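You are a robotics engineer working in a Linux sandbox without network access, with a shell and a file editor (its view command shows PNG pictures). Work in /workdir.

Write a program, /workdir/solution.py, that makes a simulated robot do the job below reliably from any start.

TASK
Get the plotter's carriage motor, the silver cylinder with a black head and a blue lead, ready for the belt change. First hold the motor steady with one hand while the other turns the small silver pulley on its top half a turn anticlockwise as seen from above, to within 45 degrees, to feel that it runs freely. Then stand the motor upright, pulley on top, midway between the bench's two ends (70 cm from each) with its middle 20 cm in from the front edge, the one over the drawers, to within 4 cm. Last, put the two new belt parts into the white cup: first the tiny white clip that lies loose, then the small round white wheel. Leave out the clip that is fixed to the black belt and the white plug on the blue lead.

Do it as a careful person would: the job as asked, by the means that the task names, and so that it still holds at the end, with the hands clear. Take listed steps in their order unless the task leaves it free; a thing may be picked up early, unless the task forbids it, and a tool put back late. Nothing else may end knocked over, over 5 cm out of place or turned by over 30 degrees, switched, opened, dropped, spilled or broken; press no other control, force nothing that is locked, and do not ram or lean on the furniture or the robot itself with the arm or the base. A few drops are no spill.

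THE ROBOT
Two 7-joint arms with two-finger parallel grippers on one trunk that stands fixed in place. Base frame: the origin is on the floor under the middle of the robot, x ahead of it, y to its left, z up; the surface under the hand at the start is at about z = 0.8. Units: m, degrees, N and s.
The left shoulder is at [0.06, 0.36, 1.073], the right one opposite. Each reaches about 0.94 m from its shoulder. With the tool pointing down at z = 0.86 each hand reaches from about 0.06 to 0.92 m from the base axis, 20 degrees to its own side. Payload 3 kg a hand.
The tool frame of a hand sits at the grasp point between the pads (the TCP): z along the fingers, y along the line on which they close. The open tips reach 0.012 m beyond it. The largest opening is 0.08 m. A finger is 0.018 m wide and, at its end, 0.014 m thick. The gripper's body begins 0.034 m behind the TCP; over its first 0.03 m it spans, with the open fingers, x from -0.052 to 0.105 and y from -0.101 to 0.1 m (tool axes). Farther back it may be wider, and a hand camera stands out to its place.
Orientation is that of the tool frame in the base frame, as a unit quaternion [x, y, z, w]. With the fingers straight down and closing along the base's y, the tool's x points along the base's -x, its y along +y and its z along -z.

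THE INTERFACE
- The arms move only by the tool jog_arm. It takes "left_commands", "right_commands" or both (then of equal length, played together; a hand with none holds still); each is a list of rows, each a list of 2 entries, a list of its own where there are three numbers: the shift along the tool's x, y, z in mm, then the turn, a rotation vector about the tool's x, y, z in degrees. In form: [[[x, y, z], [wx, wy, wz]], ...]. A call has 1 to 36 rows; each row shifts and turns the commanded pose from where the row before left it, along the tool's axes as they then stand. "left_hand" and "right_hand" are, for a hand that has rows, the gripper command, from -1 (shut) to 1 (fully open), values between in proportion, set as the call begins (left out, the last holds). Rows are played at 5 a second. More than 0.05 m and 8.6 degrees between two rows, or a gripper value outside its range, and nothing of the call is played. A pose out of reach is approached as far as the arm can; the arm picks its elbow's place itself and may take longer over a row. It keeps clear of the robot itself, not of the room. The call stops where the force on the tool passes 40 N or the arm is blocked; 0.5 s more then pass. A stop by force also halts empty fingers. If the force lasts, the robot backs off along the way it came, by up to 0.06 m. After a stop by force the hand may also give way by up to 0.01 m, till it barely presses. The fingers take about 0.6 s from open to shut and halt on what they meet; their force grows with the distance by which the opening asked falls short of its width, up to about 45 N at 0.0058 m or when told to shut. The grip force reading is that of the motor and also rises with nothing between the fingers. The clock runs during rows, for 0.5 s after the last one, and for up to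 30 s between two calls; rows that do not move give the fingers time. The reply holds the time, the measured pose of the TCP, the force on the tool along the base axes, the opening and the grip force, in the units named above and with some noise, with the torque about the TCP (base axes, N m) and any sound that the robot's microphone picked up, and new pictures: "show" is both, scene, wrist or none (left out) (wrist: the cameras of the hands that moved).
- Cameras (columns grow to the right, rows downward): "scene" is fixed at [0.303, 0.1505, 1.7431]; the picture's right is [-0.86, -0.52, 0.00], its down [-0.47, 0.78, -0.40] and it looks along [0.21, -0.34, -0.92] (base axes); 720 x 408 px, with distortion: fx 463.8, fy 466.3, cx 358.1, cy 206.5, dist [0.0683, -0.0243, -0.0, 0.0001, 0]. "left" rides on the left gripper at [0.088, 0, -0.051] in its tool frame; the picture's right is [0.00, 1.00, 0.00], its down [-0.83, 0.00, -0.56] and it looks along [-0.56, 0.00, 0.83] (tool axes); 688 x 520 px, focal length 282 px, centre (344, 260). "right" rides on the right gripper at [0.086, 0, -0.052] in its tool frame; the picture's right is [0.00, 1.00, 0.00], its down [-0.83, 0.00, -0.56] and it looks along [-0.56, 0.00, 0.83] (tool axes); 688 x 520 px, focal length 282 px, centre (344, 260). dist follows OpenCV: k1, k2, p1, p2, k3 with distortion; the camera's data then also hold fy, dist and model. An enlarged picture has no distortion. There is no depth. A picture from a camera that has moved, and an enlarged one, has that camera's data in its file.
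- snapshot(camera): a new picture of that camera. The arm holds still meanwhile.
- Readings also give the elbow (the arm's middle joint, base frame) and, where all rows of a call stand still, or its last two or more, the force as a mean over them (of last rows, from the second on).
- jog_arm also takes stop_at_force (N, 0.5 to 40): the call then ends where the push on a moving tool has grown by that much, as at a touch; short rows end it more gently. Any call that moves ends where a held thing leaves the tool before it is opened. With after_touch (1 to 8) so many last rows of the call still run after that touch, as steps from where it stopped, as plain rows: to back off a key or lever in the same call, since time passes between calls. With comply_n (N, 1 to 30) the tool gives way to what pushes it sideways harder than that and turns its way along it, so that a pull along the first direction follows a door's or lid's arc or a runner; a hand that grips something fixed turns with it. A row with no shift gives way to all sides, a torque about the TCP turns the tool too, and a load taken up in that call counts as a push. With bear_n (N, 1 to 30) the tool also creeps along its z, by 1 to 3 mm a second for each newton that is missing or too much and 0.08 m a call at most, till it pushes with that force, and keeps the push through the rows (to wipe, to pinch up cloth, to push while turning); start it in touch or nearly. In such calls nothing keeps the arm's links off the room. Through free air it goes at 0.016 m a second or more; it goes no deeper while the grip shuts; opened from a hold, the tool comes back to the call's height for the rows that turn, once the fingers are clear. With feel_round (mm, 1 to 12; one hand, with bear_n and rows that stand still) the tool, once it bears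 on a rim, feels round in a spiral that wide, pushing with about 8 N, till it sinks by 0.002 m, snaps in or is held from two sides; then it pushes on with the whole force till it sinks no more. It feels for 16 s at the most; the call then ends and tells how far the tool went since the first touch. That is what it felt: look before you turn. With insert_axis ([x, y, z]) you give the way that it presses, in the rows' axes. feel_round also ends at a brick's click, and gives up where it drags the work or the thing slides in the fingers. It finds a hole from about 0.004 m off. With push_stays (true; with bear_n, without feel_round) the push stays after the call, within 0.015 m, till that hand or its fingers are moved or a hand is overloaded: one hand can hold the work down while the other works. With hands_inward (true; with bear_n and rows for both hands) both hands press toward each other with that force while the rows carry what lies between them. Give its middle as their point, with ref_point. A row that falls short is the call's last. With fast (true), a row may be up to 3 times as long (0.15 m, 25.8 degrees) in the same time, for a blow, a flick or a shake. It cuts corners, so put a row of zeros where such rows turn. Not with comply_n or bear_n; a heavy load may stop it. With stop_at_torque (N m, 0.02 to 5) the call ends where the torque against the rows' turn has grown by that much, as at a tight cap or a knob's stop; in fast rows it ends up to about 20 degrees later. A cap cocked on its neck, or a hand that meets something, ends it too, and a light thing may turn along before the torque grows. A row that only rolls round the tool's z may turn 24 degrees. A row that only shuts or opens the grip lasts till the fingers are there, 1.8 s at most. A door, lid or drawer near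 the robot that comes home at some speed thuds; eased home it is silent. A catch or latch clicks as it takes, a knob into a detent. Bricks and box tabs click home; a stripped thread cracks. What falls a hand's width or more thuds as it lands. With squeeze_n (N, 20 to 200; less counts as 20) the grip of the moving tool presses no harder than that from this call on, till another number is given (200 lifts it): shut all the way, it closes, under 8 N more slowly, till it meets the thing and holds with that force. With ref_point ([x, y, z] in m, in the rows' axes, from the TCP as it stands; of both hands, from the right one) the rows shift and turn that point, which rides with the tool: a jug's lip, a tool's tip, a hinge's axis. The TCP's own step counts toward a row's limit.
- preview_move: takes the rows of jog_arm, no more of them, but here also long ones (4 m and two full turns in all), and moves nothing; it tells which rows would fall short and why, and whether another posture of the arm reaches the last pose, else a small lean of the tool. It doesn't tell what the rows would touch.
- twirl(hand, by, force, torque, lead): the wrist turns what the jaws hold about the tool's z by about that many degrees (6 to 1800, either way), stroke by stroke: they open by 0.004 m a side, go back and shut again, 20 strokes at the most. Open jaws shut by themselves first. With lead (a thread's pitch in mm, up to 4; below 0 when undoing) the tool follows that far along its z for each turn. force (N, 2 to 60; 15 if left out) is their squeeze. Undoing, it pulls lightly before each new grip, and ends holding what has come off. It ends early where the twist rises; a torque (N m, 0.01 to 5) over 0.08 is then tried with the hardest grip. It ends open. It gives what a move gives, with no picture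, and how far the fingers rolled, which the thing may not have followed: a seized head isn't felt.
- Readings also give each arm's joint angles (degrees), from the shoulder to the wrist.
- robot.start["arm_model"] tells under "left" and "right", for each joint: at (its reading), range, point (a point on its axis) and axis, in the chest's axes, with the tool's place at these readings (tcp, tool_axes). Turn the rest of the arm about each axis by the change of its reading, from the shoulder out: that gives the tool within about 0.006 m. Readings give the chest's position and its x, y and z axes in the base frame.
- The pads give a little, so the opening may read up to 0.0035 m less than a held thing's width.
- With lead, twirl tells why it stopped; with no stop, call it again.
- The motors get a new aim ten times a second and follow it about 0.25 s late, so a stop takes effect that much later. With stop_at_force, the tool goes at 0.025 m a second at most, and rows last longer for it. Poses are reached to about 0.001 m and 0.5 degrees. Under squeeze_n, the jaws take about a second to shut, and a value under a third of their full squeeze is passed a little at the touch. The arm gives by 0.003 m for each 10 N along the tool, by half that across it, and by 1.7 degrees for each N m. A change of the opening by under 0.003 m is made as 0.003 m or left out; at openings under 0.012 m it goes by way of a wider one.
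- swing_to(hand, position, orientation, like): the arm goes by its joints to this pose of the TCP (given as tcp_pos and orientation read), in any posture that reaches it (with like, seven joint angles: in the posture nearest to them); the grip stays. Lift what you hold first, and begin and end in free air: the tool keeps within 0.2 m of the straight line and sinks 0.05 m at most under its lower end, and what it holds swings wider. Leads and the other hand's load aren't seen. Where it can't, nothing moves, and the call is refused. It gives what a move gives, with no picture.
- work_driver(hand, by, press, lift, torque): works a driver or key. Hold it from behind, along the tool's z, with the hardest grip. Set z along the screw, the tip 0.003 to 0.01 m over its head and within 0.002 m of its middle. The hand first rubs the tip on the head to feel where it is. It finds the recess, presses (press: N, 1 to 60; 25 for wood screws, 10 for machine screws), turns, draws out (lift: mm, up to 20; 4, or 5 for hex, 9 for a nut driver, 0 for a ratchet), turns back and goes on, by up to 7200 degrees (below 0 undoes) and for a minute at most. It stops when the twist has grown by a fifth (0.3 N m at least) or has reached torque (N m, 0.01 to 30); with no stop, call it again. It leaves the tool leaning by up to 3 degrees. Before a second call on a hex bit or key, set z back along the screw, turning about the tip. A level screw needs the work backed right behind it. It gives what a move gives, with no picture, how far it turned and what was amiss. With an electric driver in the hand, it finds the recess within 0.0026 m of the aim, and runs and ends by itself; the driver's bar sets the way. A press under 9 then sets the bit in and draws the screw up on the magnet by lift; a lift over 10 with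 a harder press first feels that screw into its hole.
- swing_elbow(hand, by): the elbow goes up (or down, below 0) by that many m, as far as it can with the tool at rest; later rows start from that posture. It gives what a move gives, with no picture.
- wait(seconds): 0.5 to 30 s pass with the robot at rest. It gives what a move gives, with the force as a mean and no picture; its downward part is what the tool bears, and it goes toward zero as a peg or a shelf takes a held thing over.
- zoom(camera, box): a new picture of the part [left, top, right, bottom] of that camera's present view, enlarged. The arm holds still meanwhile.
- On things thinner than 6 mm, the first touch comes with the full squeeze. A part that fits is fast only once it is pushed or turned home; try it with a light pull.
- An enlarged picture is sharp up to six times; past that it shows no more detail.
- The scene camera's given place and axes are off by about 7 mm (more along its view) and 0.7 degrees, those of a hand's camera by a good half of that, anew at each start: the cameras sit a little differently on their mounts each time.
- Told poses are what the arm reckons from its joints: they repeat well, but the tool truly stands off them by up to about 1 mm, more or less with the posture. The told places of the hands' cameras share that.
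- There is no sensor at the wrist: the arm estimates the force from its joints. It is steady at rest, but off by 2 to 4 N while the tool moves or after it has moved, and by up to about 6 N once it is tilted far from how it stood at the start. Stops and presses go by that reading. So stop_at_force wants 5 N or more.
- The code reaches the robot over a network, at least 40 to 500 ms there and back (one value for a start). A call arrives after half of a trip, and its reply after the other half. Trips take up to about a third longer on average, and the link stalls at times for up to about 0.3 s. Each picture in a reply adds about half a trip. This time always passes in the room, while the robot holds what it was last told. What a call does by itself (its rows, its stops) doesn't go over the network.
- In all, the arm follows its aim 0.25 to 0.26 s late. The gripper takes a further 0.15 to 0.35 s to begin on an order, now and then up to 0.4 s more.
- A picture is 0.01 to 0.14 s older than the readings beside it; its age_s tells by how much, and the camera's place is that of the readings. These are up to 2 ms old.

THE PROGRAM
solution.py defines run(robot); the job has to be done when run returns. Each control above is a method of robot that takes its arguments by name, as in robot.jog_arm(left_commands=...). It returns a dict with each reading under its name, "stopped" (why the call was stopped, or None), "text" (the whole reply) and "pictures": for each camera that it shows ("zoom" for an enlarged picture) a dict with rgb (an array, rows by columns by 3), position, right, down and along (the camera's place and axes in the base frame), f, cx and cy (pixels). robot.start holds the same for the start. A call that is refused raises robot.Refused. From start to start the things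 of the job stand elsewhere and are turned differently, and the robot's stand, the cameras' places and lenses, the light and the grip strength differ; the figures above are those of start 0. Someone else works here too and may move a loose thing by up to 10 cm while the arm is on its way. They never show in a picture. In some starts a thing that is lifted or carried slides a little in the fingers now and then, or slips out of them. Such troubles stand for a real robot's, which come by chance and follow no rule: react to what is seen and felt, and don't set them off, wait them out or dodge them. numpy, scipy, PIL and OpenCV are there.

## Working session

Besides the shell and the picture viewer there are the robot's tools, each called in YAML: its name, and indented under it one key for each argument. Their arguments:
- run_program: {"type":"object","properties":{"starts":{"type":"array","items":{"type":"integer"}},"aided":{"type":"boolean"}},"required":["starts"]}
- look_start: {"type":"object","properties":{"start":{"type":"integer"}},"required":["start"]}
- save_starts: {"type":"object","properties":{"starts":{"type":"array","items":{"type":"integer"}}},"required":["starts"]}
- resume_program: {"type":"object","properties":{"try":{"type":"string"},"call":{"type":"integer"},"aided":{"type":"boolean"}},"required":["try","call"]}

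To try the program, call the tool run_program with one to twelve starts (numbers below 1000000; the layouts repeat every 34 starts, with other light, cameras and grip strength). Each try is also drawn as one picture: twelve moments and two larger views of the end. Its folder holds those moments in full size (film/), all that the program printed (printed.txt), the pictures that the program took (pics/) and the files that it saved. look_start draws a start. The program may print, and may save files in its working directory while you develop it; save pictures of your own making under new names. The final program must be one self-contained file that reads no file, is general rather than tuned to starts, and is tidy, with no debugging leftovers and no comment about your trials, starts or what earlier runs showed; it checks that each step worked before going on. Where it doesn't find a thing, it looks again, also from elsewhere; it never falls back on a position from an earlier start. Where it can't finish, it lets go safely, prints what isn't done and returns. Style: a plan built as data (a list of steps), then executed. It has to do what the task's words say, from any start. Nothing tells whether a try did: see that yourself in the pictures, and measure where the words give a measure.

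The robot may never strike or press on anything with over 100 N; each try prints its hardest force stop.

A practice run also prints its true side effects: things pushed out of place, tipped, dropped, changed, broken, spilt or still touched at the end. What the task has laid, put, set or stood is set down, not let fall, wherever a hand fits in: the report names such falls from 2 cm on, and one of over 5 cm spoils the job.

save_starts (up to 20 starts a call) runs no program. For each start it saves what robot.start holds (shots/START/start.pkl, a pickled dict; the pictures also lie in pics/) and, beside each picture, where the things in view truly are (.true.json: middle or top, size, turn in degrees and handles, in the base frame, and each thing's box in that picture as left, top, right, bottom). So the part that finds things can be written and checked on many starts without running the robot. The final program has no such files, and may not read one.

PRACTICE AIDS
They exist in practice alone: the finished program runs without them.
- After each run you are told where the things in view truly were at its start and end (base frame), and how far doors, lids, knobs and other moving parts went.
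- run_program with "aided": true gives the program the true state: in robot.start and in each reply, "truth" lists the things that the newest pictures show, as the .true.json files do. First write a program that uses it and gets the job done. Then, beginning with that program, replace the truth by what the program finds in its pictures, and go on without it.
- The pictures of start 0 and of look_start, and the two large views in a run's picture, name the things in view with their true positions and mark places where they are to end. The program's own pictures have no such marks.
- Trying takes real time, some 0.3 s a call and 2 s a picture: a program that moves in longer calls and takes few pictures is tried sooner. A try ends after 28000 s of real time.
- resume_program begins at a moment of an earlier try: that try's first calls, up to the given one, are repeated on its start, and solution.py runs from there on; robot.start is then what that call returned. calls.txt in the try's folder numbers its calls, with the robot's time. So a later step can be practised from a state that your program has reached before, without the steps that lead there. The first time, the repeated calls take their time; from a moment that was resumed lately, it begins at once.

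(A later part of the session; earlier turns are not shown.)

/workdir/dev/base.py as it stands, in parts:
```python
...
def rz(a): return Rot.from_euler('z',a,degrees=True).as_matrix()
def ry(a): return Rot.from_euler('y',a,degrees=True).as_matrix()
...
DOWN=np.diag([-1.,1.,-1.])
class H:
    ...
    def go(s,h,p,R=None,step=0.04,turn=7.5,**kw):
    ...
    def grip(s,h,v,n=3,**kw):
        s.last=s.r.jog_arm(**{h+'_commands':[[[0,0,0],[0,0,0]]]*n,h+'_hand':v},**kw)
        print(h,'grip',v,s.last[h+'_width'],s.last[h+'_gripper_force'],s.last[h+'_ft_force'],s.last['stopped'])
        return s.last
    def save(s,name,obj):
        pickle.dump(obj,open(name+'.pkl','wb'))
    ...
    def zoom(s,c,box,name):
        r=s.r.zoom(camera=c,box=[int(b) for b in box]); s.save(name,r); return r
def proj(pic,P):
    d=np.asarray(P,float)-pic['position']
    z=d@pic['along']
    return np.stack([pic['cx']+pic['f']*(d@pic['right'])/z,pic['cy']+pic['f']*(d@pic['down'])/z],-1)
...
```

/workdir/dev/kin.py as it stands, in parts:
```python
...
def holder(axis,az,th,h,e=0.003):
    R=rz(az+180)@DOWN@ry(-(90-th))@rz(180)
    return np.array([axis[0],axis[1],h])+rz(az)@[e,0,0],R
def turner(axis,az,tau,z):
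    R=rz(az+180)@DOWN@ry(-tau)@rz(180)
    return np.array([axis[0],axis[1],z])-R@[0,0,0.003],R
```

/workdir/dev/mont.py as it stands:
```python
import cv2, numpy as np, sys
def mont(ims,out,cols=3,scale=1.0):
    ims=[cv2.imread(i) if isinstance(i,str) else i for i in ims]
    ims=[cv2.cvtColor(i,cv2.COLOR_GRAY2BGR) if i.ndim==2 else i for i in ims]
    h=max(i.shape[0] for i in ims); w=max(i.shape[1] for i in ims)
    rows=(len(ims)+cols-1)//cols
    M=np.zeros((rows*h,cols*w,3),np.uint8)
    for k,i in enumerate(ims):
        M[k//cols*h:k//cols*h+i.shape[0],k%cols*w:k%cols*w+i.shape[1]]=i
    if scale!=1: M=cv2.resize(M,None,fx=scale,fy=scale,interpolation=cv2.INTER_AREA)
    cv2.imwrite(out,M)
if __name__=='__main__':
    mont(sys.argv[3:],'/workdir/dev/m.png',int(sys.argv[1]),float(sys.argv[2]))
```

run_program:
  starts: [0]
  aided: true

```text
start 0: the program ran to its end; ended at 56 s after 27 calls; force stops 0; side effects: none; picture: runs/005_start0/film.png
truly, at the start (base frame, m): carriage motor middle [0.605, -0.085, 0.859], turned -109.0 degrees; motor pulley middle [0.595, -0.071, 0.92], turned to -0.0 degrees (shut 0.0, open 360.0); service bench top [0.62, -0.03, 0.8], turned -90.0 degrees; spare belt clip middle [0.553, -0.366, 0.81], turned -165.0 degrees; rinsing cup middle [0.458, -0.325, 0.828], turned 50.0 degrees; spare idler pulley middle [0.513, 0.162, 0.807], turned -149.0 degrees; left mount screw middle [0.596, -0.048, 0.908], turned -109.0 degrees; star screwdriver middle [0.434, -0.45, 0.813], turned -90.0 degrees; rear mount screw middle [0.628, -0.067, 0.908], turned -109.0 degrees; right mount screw middle [0.595, -0.09, 0.908], turned -109.0 degrees; tension spring middle [0.637, -0.11, 0.912], turned -109.0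 degrees; motor lead plug middle [0.501, 0.093, 0.806], turned 71.0 degrees; sponge middle [0.635, 0.25, 0.816]; foam swab middle [0.497, -0.533, 0.806], turned -90.0 degrees; motor lead middle [0.607, 0.035, 0.803]; felt oiler middle [0.578, -0.505, 0.807], turned -87.0 degrees
truly, at the end (base frame, m): carriage motor middle [0.498, -0.04, 0.859], turned -109.0 degrees; motor pulley middle [0.488, -0.026, 0.92], turned to 89.7 degrees (shut 0.0, open 360.0); service bench top [0.62, -0.03, 0.8], turned -90.0 degrees; spare belt clip middle [0.553, -0.366, 0.81], turned -165.0 degrees; rinsing cup middle [0.458, -0.325, 0.828], turned 50.0 degrees; left mount screw middle [0.489, -0.003, 0.908], turned -109.0 degrees; rear mount screw middle [0.522, -0.022, 0.908], turned -109.0 degrees; right mount screw middle [0.489, -0.045, 0.908], turned -109.0 degrees; tension spring middle [0.53, -0.065, 0.912], turned -109.0 degrees; motor lead middle [0.554, 0.046, 0.803]; star screwdriver middle [0.434, -0.45, 0.813], turned -90.0 degrees; felt oiler middle [0.578, -0.505, 0.807], turned -87.0 degrees; middle bench drawer middle [0.46, -0.03, 0.691], slid to 0.0 (shut 0.0, open 0.33); sponge middle [0.635, 0.25, 0.816]; foam swab middle [0.497, -0.533, 0.806], turned -90.0 degrees; cover screw middle [0.489, -0.628, 0.807], turned -130.0 degrees
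truly, parts that move: motor pulley turns from 0 (shut) to 360 (open) degrees: -0 at the start, -0 to 89.7 on the way, 89.7 at the end; middle bench drawer slides from 0 (shut) to 330 (open) mm: 0 at the start, 0 to 0 on the way, 0 at the end; volts dial turns from 0 (shut) to 240 (open) degrees: 0 at the start, 0 to 0 on the way, 0 at the end
2], 'now': 44.5, 'shut_open': [0.0, 360.0]} {'name': 'carriage motor', 'centre': [0.605, -0.085, 0.859], 'size': [0.088, 0.085, 0.118], 'yaw': -109.0, 'tilt': 0, 'foot_top_z': [0.8, 0.918]}
right go [ 0.5961 -0.0726  0.9313] err [ 0.6939 -0.3204  0.6019] ang 0.27 None F [-1.3, -0.9, 3.2] q [8.2, 27.5, 11.3, 104.4, 36.4, 66.3, 53.6] w 0.0175 t 39.2
{'name': 'motor pulley', 'centre': [0.595, -0.07, 0.92], 'moves': 'turns', 'axis': [0.0, 0.0, 1.0], 'pivot': [0.595, -0.07, 0.92], 'now': 89.7, 'shut_open': [0.0, 360.0]} {'name': 'carriage motor', 'centre': [0.605, -0.085, 0.859], 'size': [0.088, 0.085, 0.118], 'yaw': -109.0, 'tilt': 0, 'foot_top_z': [0.8, 0.918]} [-4.4, -1.0, 2.2]
right grip -0.2 0.0326 0.1 [-0.8, 1.4, -0.2] None
right go [ 0.633  -0.1252  1.0079] err [-0.2748  1.0337 -0.2026] ang 0.18 None F [0.0, 1.4, -0.6] q [4.1, 25.1, 9.1, 96.1, 33.6, 78.3, 55.2] w 0.0326 t 42.4
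{'name': 'motor pulley', 'centre': [0.595, -0.071, 0.92], 'moves': 'turns', 'axis': [0.0, 0.0, 1.0], 'pivot': [0.595, -0.071, 0.92], 'now': 89.7, 'shut_open': [0.0, 360.0]} {'name': 'carriage motor', 'centre': [0.605, -0.085, 0.859], 'size': [0.088, 0.085, 0.118], 'yaw': -109.0, 'tilt': 0, 'foot_top_z': [0.8, 0.918]}
right go [ 0.5  -0.35  1.1 ] err [ 0.   0.3 -0.2] ang 0.38 None F [-0.1, 0.6, -0.5] q [-1.1, -19.9, 2.1, 135.5, 1.1, 64.5, 0.3] w 0.0326 t 45.0
left go [ 0.5937 -0.0683  0.875 ] err [ 0.2679 -0.2189 -1.    ] ang 0.14 None F [-3.2, -1.6, -5.4] q [5.0, 38.3, 30.0, 113.0, 133.5, 39.0, 9.4] w 0.0473 t 46.2
left go [ 0.4857 -0.0223  0.875 ] err [ 0.0679 -0.6189  0.5   ] ang 0.14 None F [-2.5, -0.9, -3.4] q [0.5, 25.0, 32.9, 136.6, 142.1, 49.5, 2.5] w 0.0473 t 48.4
{'name': 'carriage motor', 'centre': [0.498, -0.04, 0.874], 'size': [0.088, 0.085, 0.118], 'yaw': -109.0, 'tilt': 0, 'foot_top_z': [0.815, 0.933]}
left go [ 0.4857 -0.0223  0.856 ] err [ 0.2679 -0.4189  4.1   ] ang 0.07 stopped in row 5 (left hand): the force on the tool changed by as much as was asked; the commanded pose now lies on the row's line, as far along as the tool got F [-3.7, -0.5, -4.0] q [1.0, 27.7, 31.9, 135.7, 142.0, 50.4, 0.7] w 0.0473 t 50.4
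left grip 1 0.0799 0.0 [-3.9, -1.0, 0.9] None
left go [0.4572 0.039  0.8781] err [-0.6569  0.5012 -0.2173] ang 0.17 None F [-3.9, -0.8, 1.0] q [-4.7, 17.3, 31.9, 147.7, 137.6, 55.9, 4.9] w 0.0799 t 54.4
left go [0.4572 0.039  1.0281] err [-0.1569  0.1012  0.5827] ang 0.24 None F [-3.3, -1.6, 1.8] q [-2.7, -13.1, 34.5, 151.9, 131.9, 49.7, 34.7] w 0.0799 t 56.2
```

```bash
cd /workdir/runs/005_start0; cut -c1-420 printed.txt | grep -v "^left_\|^right_\|^chest" | head -70; ls pics | grep png | tr '\n' ' '
```

```text
dict_keys(['stopped', 'text', 'every row is in reach', 'truth', 'pictures'])
every row is in reach
[ -4.7105  13.2253  35.6155 128.868  127.3951  40.1216  26.3244] 1.3893392490365657e-06
clock: 4.0
left go [ 0.5652 -0.007   0.8781] err [ 0.6431 -0.3988  0.7827] ang 0.14 None F [-3.6, -1.2, 1.8] q [-1.5, 30.7, 30.3, 125.3, 131.1, 45.2, 9.9] w 0.0799 t 5.2
left go [ 0.5937 -0.0683  0.86  ] err [-0.1321  0.5811  0.    ] ang 0.21 None F [-2.9, 0.1, 0.8] q [5.3, 40.1, 29.4, 112.4, 133.5, 39.6, 8.4] w 0.0799 t 8.7
left grip -1 0.0473 40.6 [-3.4, 0.1, 1.3] None
{'name': 'carriage motor', 'centre': [0.605, -0.085, 0.859], 'size': [0.088, 0.085, 0.118], 'yaw': -109.0, 'tilt': 0, 'foot_top_z': [0.8, 0.917]}
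right grip -0.2 0.0322 0.1 [-0.6, 0.3, 0.0] None
right go [ 0.5857 -0.1235  1.0226] err [-0.4356  0.4408  0.2183] ang 0.27 None F [-0.5, 1.1, -1.1] q [8.4, 2.8, 9.7, 128.4, 55.7, 42.5, 77.6] w 0.0322 t 17.4
-100 every row is in reach
-85 every row is in reach
-70 every row is in reach
-55 every row is in reach
right go [ 0.5947 -0.0729  0.9313] err [ 0.0349  0.5991 -0.4981] ang 0.34 None F [-0.8, 0.9, -2.6] q [11.5, 16.8, 13.4, 124.1, 64.3, 32.3, 69.1] w 0.0322 t 22.8
right grip -1 0.0176 18.4 [-0.7, 0.9, -2.5] None
{'name': 'motor pulley', 'centre': [0.595, -0.071, 0.92], 'moves': 'turns', 'axis': [0.0, 0.0, 1.0], 'pivot': [0.595, -0.071, 0.92], 'now': -0.0, 'shut_open': [0.0, 360.0]} {'name': 'carriage motor', 'centre': [0.605, -0.085, 0.859], 'size': [0.088, 0.085, 0.118], 'yaw': -109.0, 'tilt': 0, 'foot_top_z': [0.8, 0.918]}
right go [ 0.5961 -0.0726  0.9313] err [-0.1061 -0.0204 -0.4981] ang 0.29 None F [1.4, 0.8, 0.2] q [8.4, 27.2, 11.2, 105.0, 36.6, 65.7, 53.5] w 0.0176 t 28.8
{'name': 'motor pulley', 'centre': [0.595, -0.071, 0.92], 'moves': 'turns', 'axis': [0.0, 0.0, 1.0], 'pivot': [0.595, -0.071, 0.92], 'now': 44.5, 'shut_open': [0.0, 360.0]} {'name': 'carriage motor', 'centre': [0.605, -0.085, 0.859], 'size': [0.088, 0.085, 0.118], 'yaw': -109.0, 'tilt': 0, 'foot_top_z': [0.8, 0.918]} [-6.4, -1.0, 2.4]
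right grip -0.2 0.0317 0.0 [-1.3, 0.4, 0.2] None
right go [ 0.5947 -0.0729  0.9313] err [-0.8651 -0.6009  0.5019] ang 0.30 None F [-1.2, 0.6, -1.3] q [11.3, 16.5, 13.5, 124.3, 64.4, 32.3, 69.5] w 0.0317 t 32.6
right grip -1 0.0175 17.2 [0.7, -1.0, -1.2] None
{'name': 'motor pulley', 'centre': [0.595, -0.07, 0.92], 'moves': 'turns', 'axis': [0.0, 0.0, 1.0], 'pivot': [0.595, -0.07, 0.92], 'now': 44.5, 'shut_open': [0.0, 360.0]} {'name': 'carriage motor', 'centre': [0.605, -0.085, 0.859], 'size': [0.088, 0.085, 0.118], 'yaw': -109.0, 'tilt': 0, 'foot_top_z': [0.8, 0.918]}
right go [ 0.5961 -0.0726  0.9313] err [ 0.6939 -0.3204  0.6019] ang 0.27 None F [-1.3, -0.9, 3.2] q [8.2, 27.5, 11.3, 104.4, 36.4, 66.3, 53.6] w 0.0175 t 39.2
{'name': 'motor pulley', 'centre': [0.595, -0.07, 0.92], 'moves': 'turns', 'axis': [0.0, 0.0, 1.0], 'pivot': [0.595, -0.07, 0.92], 'now': 89.7, 'shut_open': [0.0, 360.0]} {'name': 'carriage motor', 'centre': [0.605, -0.085, 0.859], 'size': [0.088, 0.085, 0.118], 'yaw': -109.0, 'tilt': 0, 'foot_top_z': [0.8, 0.918]} [-4.4, -1.0, 2.2]
right grip -0.2 0.0326 0.1 [-0.8, 1.4, -0.2] None
right go [ 0.633  -0.1252  1.0079] err [-0.2748  1.0337 -0.2026] ang 0.18 None F [0.0, 1.4, -0.6] q [4.1, 25.1, 9.1, 96.1, 33.6, 78.3, 55.2] w 0.0326 t 42.4
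{'name': 'motor pulley', 'centre': [0.595, -0.071, 0.92], 'moves': 'turns', 'axis': [0.0, 0.0, 1.0], 'pivot': [0.595, -0.071, 0.92], 'now': 89.7, 'shut_open': [0.0, 360.0]} {'name': 'carriage motor', 'centre': [0.605, -0.085, 0.859], 'size': [0.088, 0.085, 0.118], 'yaw': -109.0, 'tilt': 0, 'foot_top_z': [0.8, 0.918]}
right go [ 0.5  -0.35  1.1 ] err [ 0.   0.3 -0.2] ang 0.38 None F [-0.1, 0.6, -0.5] q [-1.1, -19.9, 2.1, 135.5, 1.1, 64.5, 0.3] w 0.0326 t 45.0
left go [ 0.5937 -0.0683  0.875 ] err [ 0.2679 -0.2189 -1.    ] ang 0.14 None F [-3.2, -1.6, -5.4] q [5.0, 38.3, 30.0, 113.0, 133.5, 39.0, 9.4] w 0.0473 t 46.2
left go [ 0.4857 -0.0223  0.875 ] err [ 0.0679 -0.6189  0.5   ] ang 0.14 None F [-2.5, -0.9, -3.4] q [0.5, 25.0, 32.9, 136.6, 142.1, 49.5, 2.5] w 0.0473 t 48.4
{'name': 'carriage motor', 'centre': [0.498, -0.04, 0.874], 'size': [0.088, 0.085, 0.118], 'yaw': -109.0, 'tilt': 0, 'foot_top_z': [0.815, 0.933]}
left go [ 0.4857 -0.0223  0.856 ] err [ 0.2679 -0.4189  4.1   ] ang 0.07 stopped in row 5 (left hand): the force on the tool changed by as much as was asked; the commanded pose now lies on the row's line, as far along as the tool got F [-3.7, -0.5, -4.0] q [1.0, 27.7, 31.9, 135.7, 142.0, 50.4, 0.7] w 0.0473 t 50.4
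left grip 1 0.0799 0.0 [-3.9, -1.0, 0.9] None
left go [0.4572 0.039  0.8781] err [-0.6569  0.5012 -0.2173] ang 0.17 None F [-3.9, -0.8, 1.0] q [-4.7, 17.3, 31.9, 147.7, 137.6, 55.9, 4.9] w 0.0799 t 54.4
left go [0.4572 0.039  1.0281] err [-0.1569  0.1012  0.5827] ang 0.24 None F [-3.3, -1.6, 1.8] q [-2.7, -13.1, 34.5, 151.9, 131.9, 49.7, 34.7] w 0.0799 t 56.2
000_left.png 000_right.png 000_scene.png 003_left.png 003_scene.png 004_left.png 004_scene.png 005_left.png 005_scene.png 007_right.png 007_scene.png 012_right.png 012_scene.png 013_right.png 013_scene.png 014_right.png 014_scene.png 016_right.png 016_scene.png 017_right.png 017_scene.png 018_right.png 018_scene.png 020_right.png 020_scene.png 023_left.png 023_scene.png 024_left.png 024_scene.png 025_left.png 025_scene.png 026_left.png 026_scene.png 027_left.png 027_scene.png 
```

View /workdir/runs/005_start0/film.png

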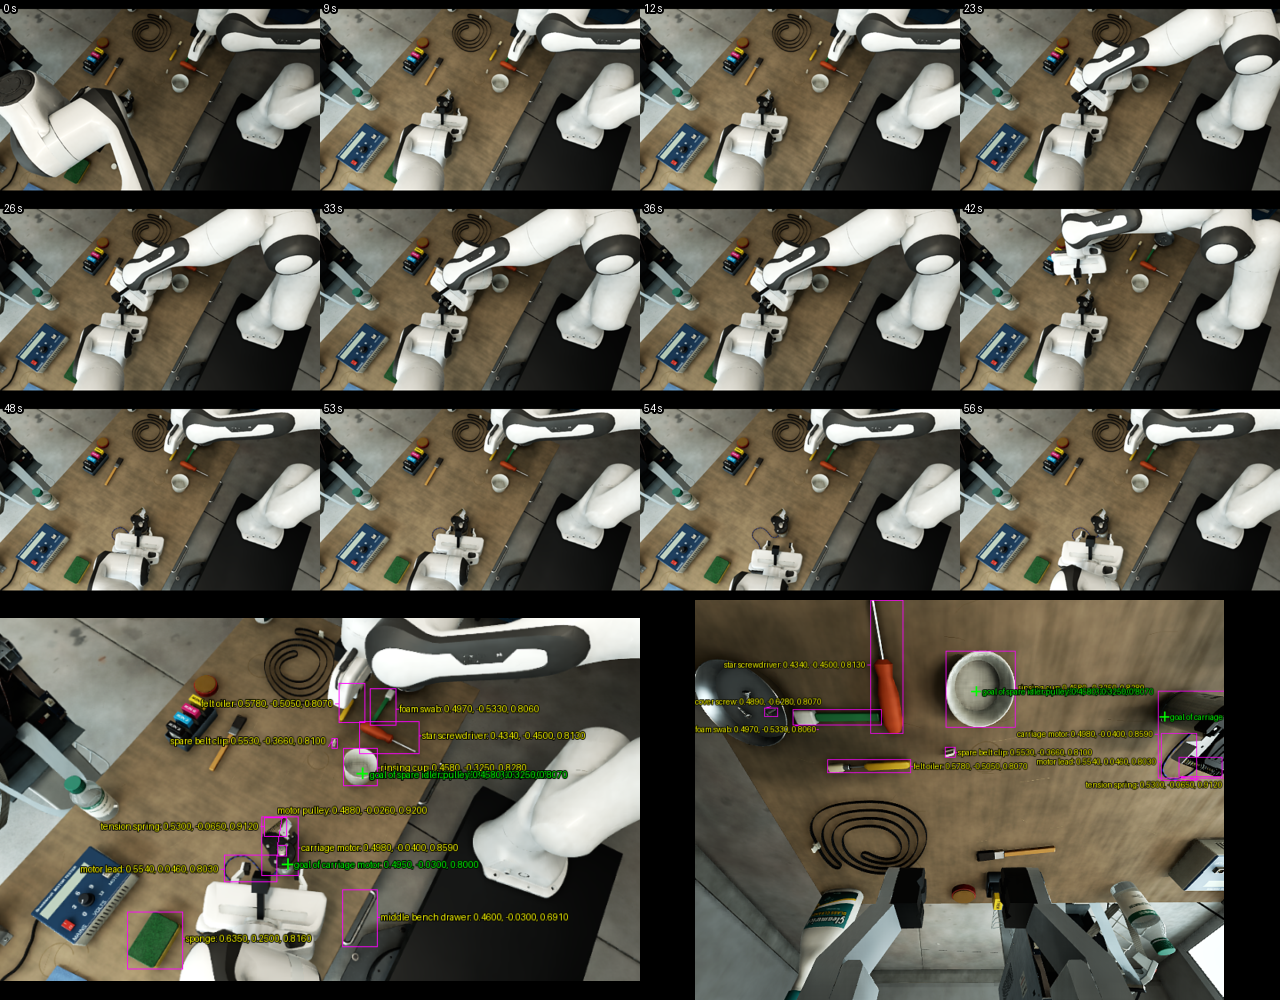

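```bash
cd /workdir/runs/005_start0/pics; python3 /workdir/dev/mont.py 3 0.9 003_left.png 005_left.png 007_right.png 012_right.png 014_right.png 020_right.png 023_left.png 026_left.png 027_left.png
```

```text
(no output)
```

View /workdir/dev/m.png

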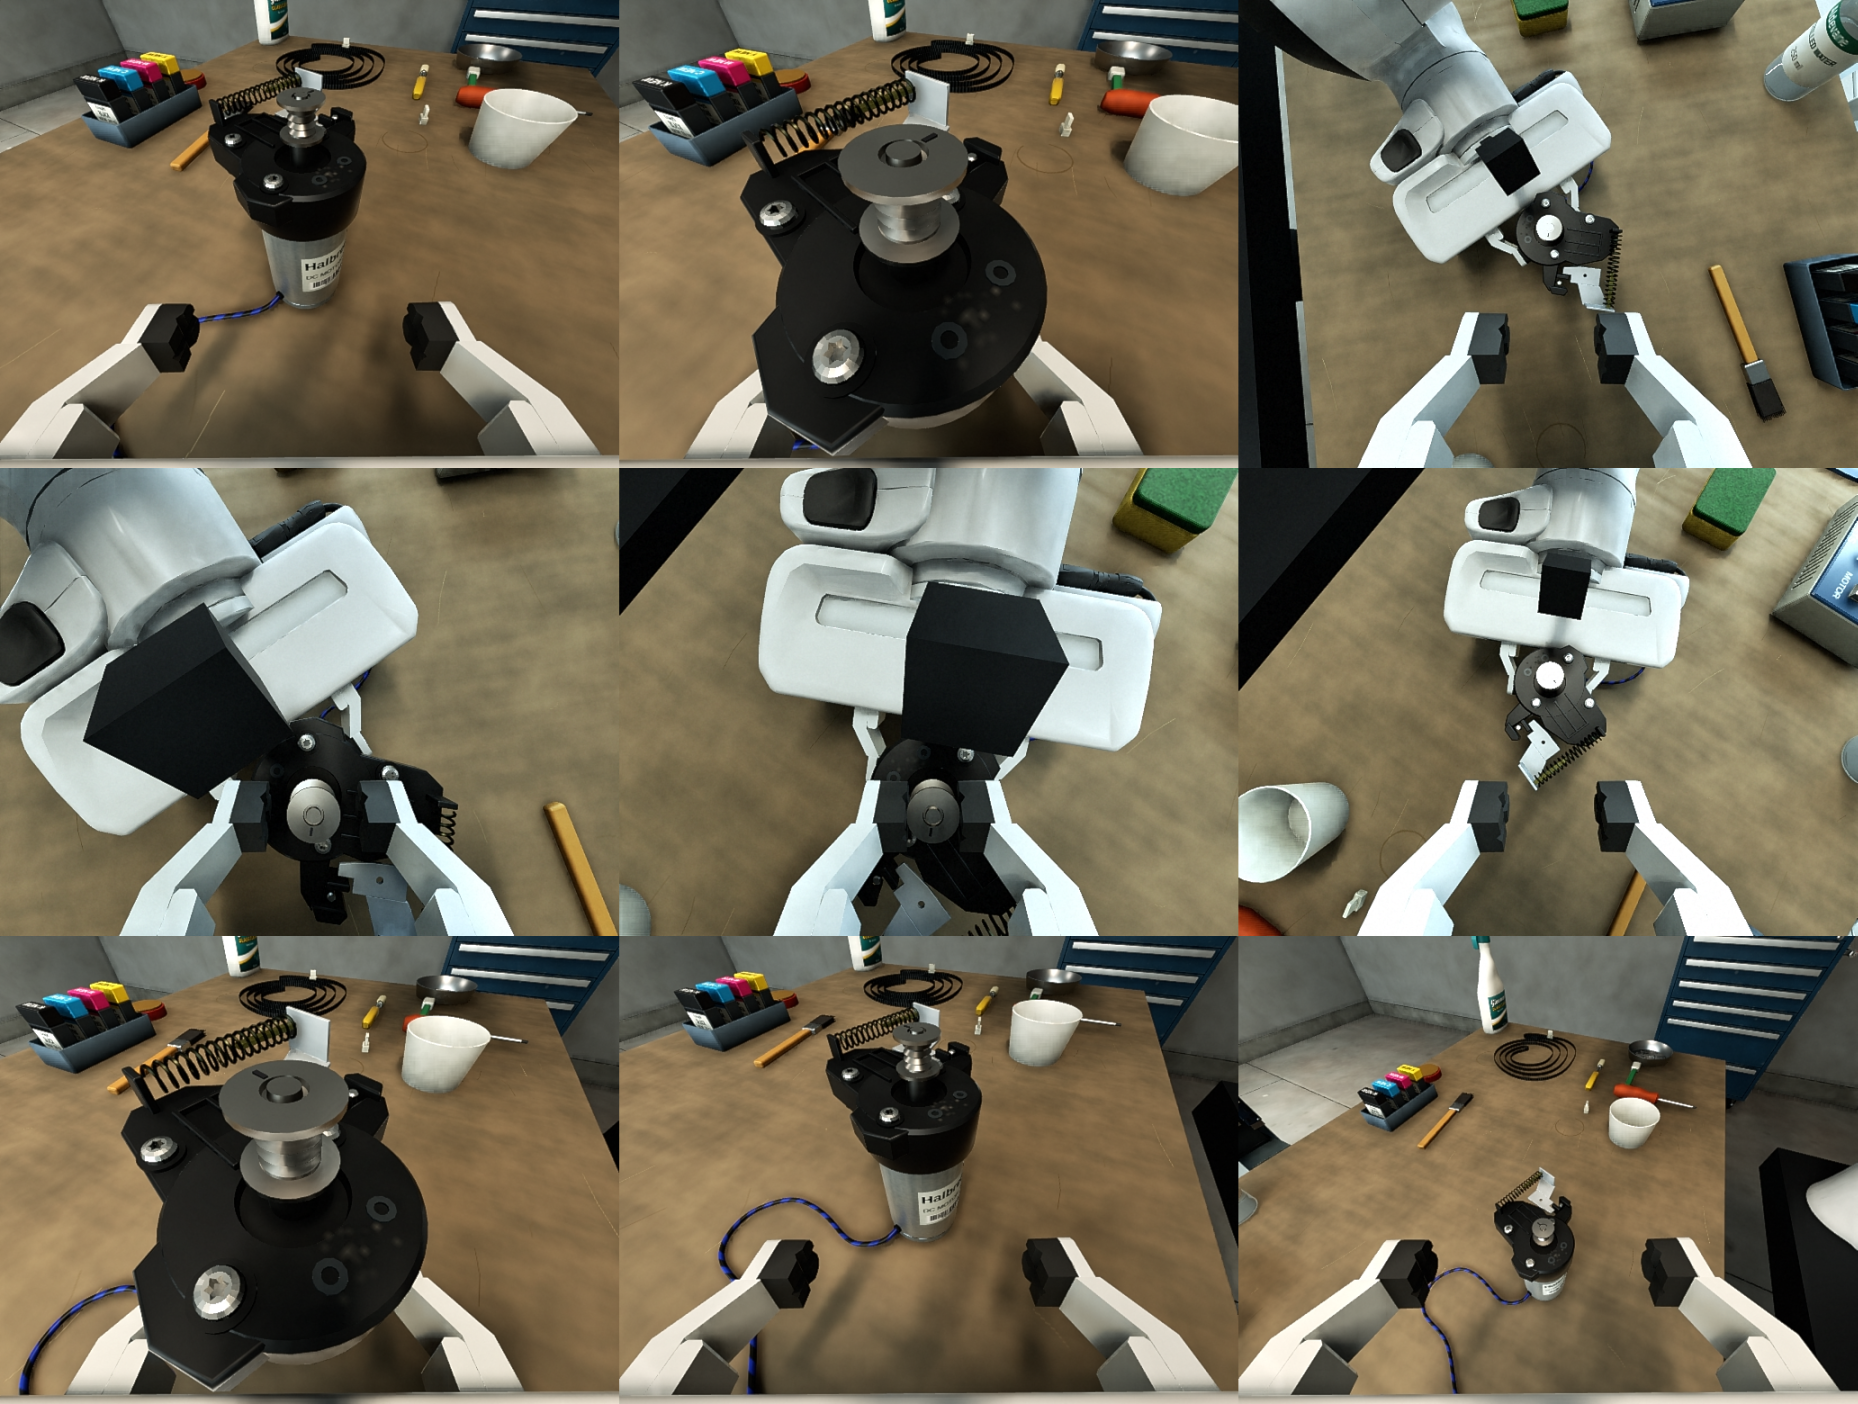

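```bash
cd /workdir/dev; cat > ex4.py <<'E'
CAM=np.array([0.087,0,-0.051])
ALL={}
def note(rep):
    for t in rep.get('truth',[]):
        o=ALL.get(t['name'])
        if o and 'centre' in t and np.linalg.norm(np.array(o['centre'])-t['centre'])>0.003: print('MOVED',t['name'],o['centre'],t['centre'],o.get('yaw'),t.get('yaw'),rep.get('clock'))
        ALL[t['name']]=t
def run(robot):
    t0=time.time()
    h=H(robot); note(robot.start)
    def keep(name,r):
        note(r); d=dict(r); d['all']=dict(ALL); d['state']={k:v for k,v in h.last.items() if k not in('pictures','text')}; h.save(name,d)
    def view(hand,c,fwd,name,yaw=0):
        R=rz(yaw)@DOWN@ry(34.2-fwd)
        r=h.go(hand,np.array(c)-R@CAM,R,show='wrist'); keep(name,r); return r
    def zo(c,P,half,name,r):
        u=proj(r['pictures'][c],P)
        b=[max(0,u[0]-half*1.323),max(0,u[1]-half),min(688,u[0]+half*1.323),min(520,u[1]+half)]
        keep(name,robot.zoom(camera=c,box=[int(x) for x in b]))
    def cal(hand):
        keep(f'cal_{hand}_open',robot.zoom(camera=hand,box=[144,250,544,520]))
        h.grip(hand,-1,6)
        keep(f'cal_{hand}_shut',robot.zoom(camera=hand,box=[224,290,464,470]))
        h.grip(hand,1,4)
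    view('left',[0.30,0.45,1.25],20,'sv0')
    view('right',[0.30,-0.45,1.25],20,'sv1')
    view('left',[0.33,0.12,1.15],12,'sv2'); cal('left')
    view('left',[0.60,0.25,1.17],12,'sv3')
    h.go('left',[0.35,0.55,1.15],DOWN)
    view('right',[0.33,-0.18,1.15],12,'sv4'); cal('right')
    view('right',[0.60,-0.32,1.17],12,'sv5')
    view('right',[0.60,-0.03,1.17],12,'sv6')
    P=lambda n:np.array(ALL[n]['centre'])
    def top(hand,n,z,half,name):
        p=P(n); yaw=np.degrees(np.arctan2(p[1]-(0.36 if hand=='left' else -0.36),p[0]-0.06))
        yaw+= (70 if hand=='left' else -70) if np.hypot(p[0]-0.06,p[1]-(0.36 if hand=='left' else -0.36))>0.6 else 0
        r=view(hand,[p[0],p[1],z],0,name,yaw); zo(hand,p,half,'z'+name,r)
    top('right','motor pulley',1.13,100,'motor')
    top('right','rinsing cup',1.10,90,'cup')
    top('right','spare belt clip',1.08,50,'clip')
    p=P('spare belt clip')
    if np.linalg.norm((p-P('carriage motor'))[:2])>0.17:
        h.go('right',[p[0],p[1],1.0],DOWN)
        r=h.go('right',[p[0],p[1],0.88],DOWN,show='wrist'); keep('clip_pre',r)
        h.go('right',[p[0],p[1],1.0],DOWN)
    p=P('rinsing cup')
    h.go('right',[p[0],p[1],1.0],DOWN)
    h.grip('right',-0.6)
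    r=h.go('right',[p[0],p[1],0.92],DOWN,show='wrist'); keep('cup_pre',r)
    h.go('right',[p[0],p[1],1.05],DOWN)
    h.go('right',[0.35,-0.55,1.15],DOWN)
    top('left','motor lead plug',1.08,50,'plug')
    top('left','spare idler pulley',1.08,50,'wheel')
    ax=P('motor pulley')[:2]
    p,R=holder(ax,117,15,0.860)
    pre=p-R[:,2]*0.07+[0,0,0.12]
    r=robot.swing_to(hand='left',position=pre.tolist(),orientation=Rot.from_matrix(R).as_quat().tolist(),like=[5,20,30,125,130,42,20]); h.last=r
    keep('hold0',robot.snapshot(camera='left'))
    keep('hold1',h.go('left',p-R[:,2]*0.07,R,show='wrist'))
    if np.linalg.norm(ax-P('motor pulley')[:2])<0.003:
        h.go('left',p,R,step=0.01,stop_at_force=8)
        keep('hold2',h.grip('left',-1,6,squeeze_n=40,show='wrist'))
        p2,R2=turner(P('motor pulley')[:2],-80,40,0.929)
        h.grip('right',-0.2)
        r=h.go('right',p2-R2[:,2]*0.03+[0,0,0.05],R2,show='wrist'); keep('turn0',r); zo('right',P('motor pulley'),110,'zturn0',r)
        keep('turn1',h.go('right',p2,R2,step=0.01,stop_at_force=8,show='wrist'))
        keep('hold3',robot.snapshot(camera='left'))
    print('real',time.time()-t0)
E
(cat base.py; tail -n +2 kin.py; cat ex4.py) > ../solution.py
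```

```text
(no output)
```

run_program:
  starts: [1,2,5,6,8,9,12,16,20,24]
  aided: true

```text
start 1: the program ran to its end; ended at 71 s after 41 calls; force stops 0; side effects: motor is still touched; picture: runs/006_start1/film.png
truly, at the start (base frame, m): carriage motor middle [0.648, -0.066, 0.859], turned -90.0 degrees; motor pulley middle [0.633, -0.056, 0.92], turned to -0.0 degrees (shut 0.0, open 360.0); service bench top [0.67, -0.03, 0.8], turned -90.0 degrees; spare belt clip middle [0.575, -0.162, 0.81], turned -97.0 degrees; rinsing cup middle [0.725, -0.2, 0.828], turned -80.0 degrees; spare idler pulley middle [0.537, 0.197, 0.807], turned -104.0 degrees; left mount screw middle [0.627, -0.034, 0.908], turned -90.0 degrees; rear mount screw middle [0.664, -0.042, 0.908], turned -90.0 degrees; motor lead plug middle [0.492, 0.069, 0.806], turned 90.0 degrees; right mount screw middle [0.64, -0.074, 0.908], turned -90.0 degrees; motor lead middle [0.611, 0.048, 0.803]; tension spring middle [0.686, -0.079, 0.912], turned -90.0 degrees; star screwdriver middle [0.484, -0.45, 0.813], turned -90.0 degrees; sponge middle [0.685, 0.25, 0.816]; felt oiler middle [0.628, -0.505, 0.807], turned -87.0 degrees; foam swab middle [0.548, -0.533, 0.806], turned -90.0 degrees
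truly, at the end (base frame, m): carriage motor middle [0.648, -0.066, 0.859], turned -90.0 degrees; motor pulley middle [0.634, -0.056, 0.92], turned to 0.0 degrees (shut 0.0, open 360.0); service bench top [0.67, -0.03, 0.8], turned -90.0 degrees; spare belt clip middle [0.575, -0.162, 0.81], turned -97.0 degrees; rinsing cup middle [0.725, -0.2, 0.828], turned -80.0 degrees; right mount screw middle [0.641, -0.074, 0.908], turned -90.0 degrees; left mount screw middle [0.628, -0.034, 0.908], turned -90.0 degrees; rear mount screw middle [0.665, -0.042, 0.908], turned -90.0 degrees; tension spring middle [0.687, -0.079, 0.912], turned -90.0 degrees; motor lead middle [0.611, 0.048, 0.803]; dusting brush middle [0.845, -0.221, 0.804], turned -82.0 degrees; sponge middle [0.685, 0.25, 0.816]; new black ink cartridge middle [0.95, -0.168, 0.836], turned 0.0 degrees; new cyan ink cartridge middle [0.95, -0.199, 0.836], turned 0.0 degrees; cartridge tray middle [0.95, -0.215, 0.815], turned -90.0 degrees; new magenta ink cartridge middle [0.95, -0.23, 0.836], turned 0.0 degrees
truly, parts that move: motor pulley turns from 0 (shut) to 360 (open) degrees: -0 at the start, -0 to -0 on the way, 0 at the end; middle bench drawer slides from 0 (shut) to 330 (open) mm: 0 at the start, 0 to 0 on the way, 0 at the end; volts dial turns from 0 (shut) to 240 (open) degrees: 0 at the start, 0 to 0 on the way, 0 at the end; tester power switch turns from -12 (shut) to 12 (open) degrees: -12 at the start, -12 to -12 on the way, -12 at the end
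8 0.1 [0.1, -2.5, -0.1] None
right go [ 0.6613 -0.32    1.0899] err [ 0.1191 -0.1    -1.3085] ang 0.26 None F [-0.7, -1.8, -0.8] q [-1.5, 24.8, 6.1, 79.3, -0.6, 98.2, 4.7] w 0.08 t 27.6
right go [ 0.6613 -0.03    1.0899] err [-0.0809  0.6    -0.4085] ang 0.24 None F [0.2, -2.0, 1.3] q [20.0, 48.1, 12.6, 41.9, 1.5, 110.1, 30.1] w 0.08 t 30.2
right go [ 0.6651 -0.085   1.0389] err [-0.8441 -0.7042  0.4824] ang 0.28 None F [0.4, -0.8, 0.5] q [8.3, 34.4, 10.5, 75.6, 23.3, 88.9, 56.0] w 0.08 t 32.0
right go [ 0.7489 -0.2361  1.0089] err [0.7889 0.2869 0.8824] ang 0.38 None F [0.5, -1.3, 0.1] q [-1.3, 44.7, 5.5, 62.2, 25.0, 92.0, 56.0] w 0.08 t 33.8
right go [ 0.6154 -0.1465  0.9889] err [ 0.5937 -0.0349 -1.2176] ang 0.45 None F [-0.5, -0.9, -1.0] q [11.5, 36.5, 13.3, 76.8, -6.3, 101.5, 4.2] w 0.08 t 36.7
right go [ 0.725 -0.2    1.   ] err [0. 0. 0.] ang 0.69 None F [0.7, -0.8, -1.0] q [6.4, 27.8, 8.5, 90.4, -4.2, 62.5, 16.3] w 0.08 t 38.6
right grip -0.6 0.0155 0.0 [0.5, -0.9, -1.0] None
right go [ 0.725 -0.2    0.92 ] err [-0.5  0.4 -0.1] ang 0.32 None F [0.2, -1.4, -1.8] q [7.0, 33.1, 7.7, 94.5, -5.5, 52.9, 16.7] w 0.0155 t 41.7
right go [ 0.725 -0.2    1.05 ] err [ 0.2 -0.8 -0.3] ang 0.54 None F [0.7, -0.7, -1.4] q [6.6, 25.2, 8.4, 87.2, -3.7, 67.6, 15.9] w 0.0155 t 43.3
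right go [ 0.35 -0.55  1.15] err [ 0.6 -1.1  0.9] ang 0.28 None F [1.7, -0.9, -0.8] q [-16.6, -39.9, -13.4, 142.6, -8.6, 76.6, -25.2] w 0.0155 t 46.7
left go [0.5279 0.0448 0.9889] err [-0.6038 -0.7148  2.0824] ang 0.23 None F [0.9, -2.0, 0.7] q [22.8, 30.2, 14.1, 86.7, -5.1, 98.2, 4.1] w 0.0797 t 50.1
left go [0.578  0.183  0.9889] err [ 0.7359 -0.3018 -0.2176] ang 0.33 None F [0.9, -1.9, 1.7] q [12.5, 26.7, 7.6, 91.8, -2.4, 96.0, 2.1] w 0.0797 t 51.6
left go [0.6009 0.0069 0.8781] err [-0.1415 -0.9183 -0.0173] ang 0.38 None F [0.3, 0.0, -4.2] q [1.7, 32.0, 24.9, 121.3, 130.2, 45.7, 12.9] w 0.0797 t 56.8
left go [ 0.6316 -0.0533  0.86  ] err [ 0.262  1.027 -1.   ] ang 0.40 None F [1.5, -0.3, -4.8] q [7.8, 41.2, 24.6, 108.0, 131.9, 39.5, 12.8] w 0.0797 t 60.2
left grip -1 0.0474 37.1 [2.0, -0.8, -4.8] None
right grip -0.2 0.0316 0.0 [-0.3, -1.4, -0.2] None
right go [ 0.6377 -0.0769  1.0043] err [0.1166 0.1897 0.5205] ang 0.34 None F [0.7, -1.3, 1.3] q [3.4, 19.8, 15.6, 107.5, 43.0, 55.8, 72.4] w 0.0316 t 67.3
right go [ 0.6343 -0.0579  0.9313] err [ 0.7651 -0.4009 -0.1981] ang 0.29 None F [-0.3, -1.5, 1.3] q [5.1, 27.0, 16.6, 108.3, 45.3, 48.2, 67.4] w 0.0316 t 71.1
real 145.06991410255432

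start 2: the program ran to its end; ended at 78 s after 41 calls; force stops 0; side effects: motor is still touched; picture: runs/006_start2/film.png
truly, at the start (base frame, m): carriage motor middle [0.697, -0.066, 0.859], turned -90.0 degrees; motor pulley middle [0.683, -0.056, 0.92], turned to -0.0 degrees (shut 0.0, open 360.0); service bench top [0.72, -0.03, 0.8], turned -90.0 degrees; spare belt clip middle [0.783, -0.074, 0.81], turned -44.0 degrees; rinsing cup middle [0.634, -0.25, 0.828], turned -44.0 degrees; spare idler pulley middle [0.611, 0.276, 0.807], turned 42.0 degrees; sponge middle [0.735, 0.25, 0.816]; right mount screw middle [0.69, -0.074, 0.908], turned -90.0 degrees; volts dial middle [0.894, 0.255, 0.861], turned to 0.0 degrees (shut 0.0, open 240.0); left mount screw middle [0.677, -0.034, 0.908], turned -90.0 degrees; tester power switch middle [0.889, 0.311, 0.855], turned to -12.0 degrees (shut -12.0, open 12.0); motor lead plug middle [0.542, 0.069, 0.806], turned 90.0 degrees; motor lead middle [0.661, 0.048, 0.803]; tension spring middle [0.736, -0.08, 0.912], turned -90.0 degrees; rear mount screw middle [0.714, -0.042, 0.908], turned -90.0 degrees; motor tester middle [0.915, 0.25, 0.829], turned -90.0 degrees
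truly, at the end (base frame, m): carriage motor middle [0.697, -0.066, 0.859], turned -90.0 degrees; motor pulley middle [0.683, -0.056, 0.92], turned to 0.0 degrees (shut 0.0, open 360.0); service bench top [0.72, -0.03, 0.8], turned -90.0 degrees; spare belt clip middle [0.783, -0.074, 0.81], turned -44.0 degrees; rinsing cup middle [0.634, -0.25, 0.828], turned -44.0 degrees; spare idler pulley middle [0.611, 0.276, 0.807], turned 42.0 degrees; right mount screw middle [0.69, -0.074, 0.908], turned -90.0 degrees; left mount screw middle [0.677, -0.034, 0.908], turned -90.0 degrees; rear mount screw middle [0.714, -0.042, 0.908], turned -90.0 degrees; tension spring middle [0.736, -0.079, 0.912], turned -90.0 degrees; motor lead middle [0.661, 0.048, 0.803]; dusting brush middle [0.895, -0.222, 0.804], turned -82.0 degrees; sponge middle [0.735, 0.25, 0.816]; new black ink cartridge middle [1.0, -0.169, 0.836], turned 0.0 degrees; new cyan ink cartridge middle [1.0, -0.2, 0.836], turned 0.0 degrees; cartridge tray middle [1.0, -0.215, 0.815], turned -90.0 degrees
truly, parts that move: motor pulley turns from 0 (shut) to 360 (open) degrees: -0 at the start, -0 to -0 on the way, 0 at the end; volts dial turns from 0 (shut) to 240 (open) degrees: 0 at the start, 0 to 0 on the way, 0 at the end; tester power switch turns from -12 (shut) to 12 (open) degrees: -12 at the start, -12 to -12 on the way, -12 at the end; middle bench drawer slides from 0 (shut) to 330 (open) mm: 0 at the start, 0 to 0 on the way, 0 at the end
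0.8915] ang 0.26 None F [0.4, 1.0, 0.2] q [1.6, 24.5, 2.3, 79.2, 0.5, 98.4, 4.0] w 0.08 t 31.2
right go [ 0.6613 -0.03    1.0899] err [-0.6809  0.      1.0915] ang 0.42 None F [-0.8, -0.7, -0.2] q [21.1, 47.7, 9.7, 42.1, 3.9, 110.1, 29.4] w 0.08 t 33.6
right go [ 0.7141 -0.0861  1.0389] err [-0.6456 -0.2342  0.3824] ang 0.28 None F [-0.6, 1.2, -2.3] q [9.8, 46.8, 8.3, 54.7, 23.2, 96.5, 59.5] w 0.08 t 35.8
right go [ 0.6765 -0.2419  1.0089] err [ 0.7839 -0.0477 -0.4176] ang 0.23 None F [-0.6, 0.6, -1.6] q [6.4, 44.3, 7.3, 59.9, -3.8, 110.2, 2.2] w 0.08 t 38.5
right go [ 0.8117 -0.1064  0.9889] err [-102.9313 -101.6192   13.2824] ang 44.32 None F [1.2, -0.1, -0.3] q [8.1, 64.5, 7.4, 25.1, 3.6, 123.2, 18.4] w 0.08 t 40.3
right go [ 0.634 -0.25   1.   ] err [ 0.1 -0.6 -0.9] ang 0.28 None F [0.9, -0.3, -1.7] q [0.2, 10.7, 11.0, 116.0, -2.3, 53.5, 12.3] w 0.08 t 42.7
right grip -0.6 0.0164 0.1 [0.2, 0.4, -1.0] None
right go [ 0.634 -0.25   0.92 ] err [-0.7  0.  -0.5] ang 0.20 None F [-0.6, 0.0, 1.2] q [0.9, 17.6, 10.2, 119.5, -4.3, 43.3, 13.6] w 0.0164 t 45.8
right go [ 0.634 -0.25   1.05 ] err [-0.4  0.   0.1] ang 0.43 None F [-0.8, -0.9, 0.6] q [0.7, 7.2, 10.7, 112.7, -1.9, 60.0, 12.1] w 0.0164 t 47.4
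right go [ 0.35 -0.55  1.15] err [-1.3  0.7  0. ] ang 0.32 None F [0.2, 0.5, 0.9] q [-16.3, -40.3, -13.5, 143.0, -8.7, 76.8, -24.4] w 0.0164 t 50.2
left go [0.5791 0.0466 0.9889] err [ 0.3405  0.4741 -0.2176] ang 0.36 None F [0.8, 1.6, 1.6] q [18.2, 40.0, 19.0, 72.0, -9.5, 104.1, 6.2] w 0.0796 t 53.9
MOVED cover screw [0.589, -0.628, 0.807] [0.57, -0.653, 0.807] -130.0 -135.0 53.9
left go [0.6538 0.2695 0.9889] err [-0.1953  0.6241  0.0824] ang 0.60 None F [1.5, 1.2, 0.9] q [1.3, 37.5, 10.1, 74.6, -4.2, 102.4, 2.8] w 0.0796 t 56.1
left go [0.6509 0.0069 0.8781] err [ 0.3585 -0.3183  0.5827] ang 0.20 None F [-0.1, 1.3, 3.5] q [1.1, 37.4, 24.9, 111.9, 124.0, 42.2, 17.9] w 0.0796 t 61.8
left go [ 0.6816 -0.0533  0.86  ] err [-0.538 -0.473 -1.3  ] ang 0.05 None F [0.1, 0.5, 2.9] q [7.6, 46.9, 24.5, 98.0, 124.7, 36.5, 18.6] w 0.0796 t 65.3
left grip -1 0.0472 36.4 [0.5, 0.6, 2.5] None
right grip -0.2 0.0322 0.0 [-1.2, 0.3, -0.7] None
right go [ 0.6867 -0.0769  1.0043] err [-1.3834  1.8897  1.0205] ang 0.27 None F [-0.3, 1.0, -0.5] q [4.7, 27.5, 13.5, 95.8, 40.0, 59.5, 74.7] w 0.0322 t 73.4
right go [ 0.6833 -0.0579  0.9313] err [ 0.7651 -1.1009 -0.7981] ang 0.18 None F [1.3, 0.6, 0.6] q [6.1, 34.0, 14.2, 96.9, 41.8, 52.2, 70.5] w 0.0322 t 77.5
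real 157.87079167366028

start 5: the program ran to its end; ended at 86 s after 41 calls; force stops 0; side effects: motor is still touched; picture: runs/006_start5/film.png
truly, at the start (base frame, m): carriage motor middle [0.647, -0.066, 0.859], turned -90.0 degrees; motor pulley middle [0.633, -0.056, 0.92], turned to -0.0 degrees (shut 0.0, open 360.0); service bench top [0.67, -0.03, 0.8], turned -90.0 degrees; spare belt clip middle [0.718, -0.074, 0.81], turned 9.0 degrees; rinsing cup middle [0.66, -0.26, 0.828], turned 88.0 degrees; spare idler pulley middle [0.555, 0.056, 0.807], turned 30.0 degrees; left mount screw middle [0.627, -0.034, 0.908], turned -90.0 degrees; rear mount screw middle [0.664, -0.042, 0.908], turned -90.0 degrees; right mount screw middle [0.64, -0.074, 0.908], turned -90.0 degrees; tension spring middle [0.686, -0.08, 0.912], turned -90.0 degrees; motor lead middle [0.612, 0.05, 0.803]; sponge middle [0.685, 0.25, 0.816]; motor lead plug middle [0.492, 0.069, 0.806], turned 90.0 degrees; volts dial middle [0.844, 0.255, 0.861], turned to 0.0 degrees (shut 0.0, open 240.0); tester power switch middle [0.839, 0.311, 0.855], turned to -12.0 degrees (shut -12.0, open 12.0); star screwdriver middle [0.484, -0.45, 0.813], turned -90.0 degrees
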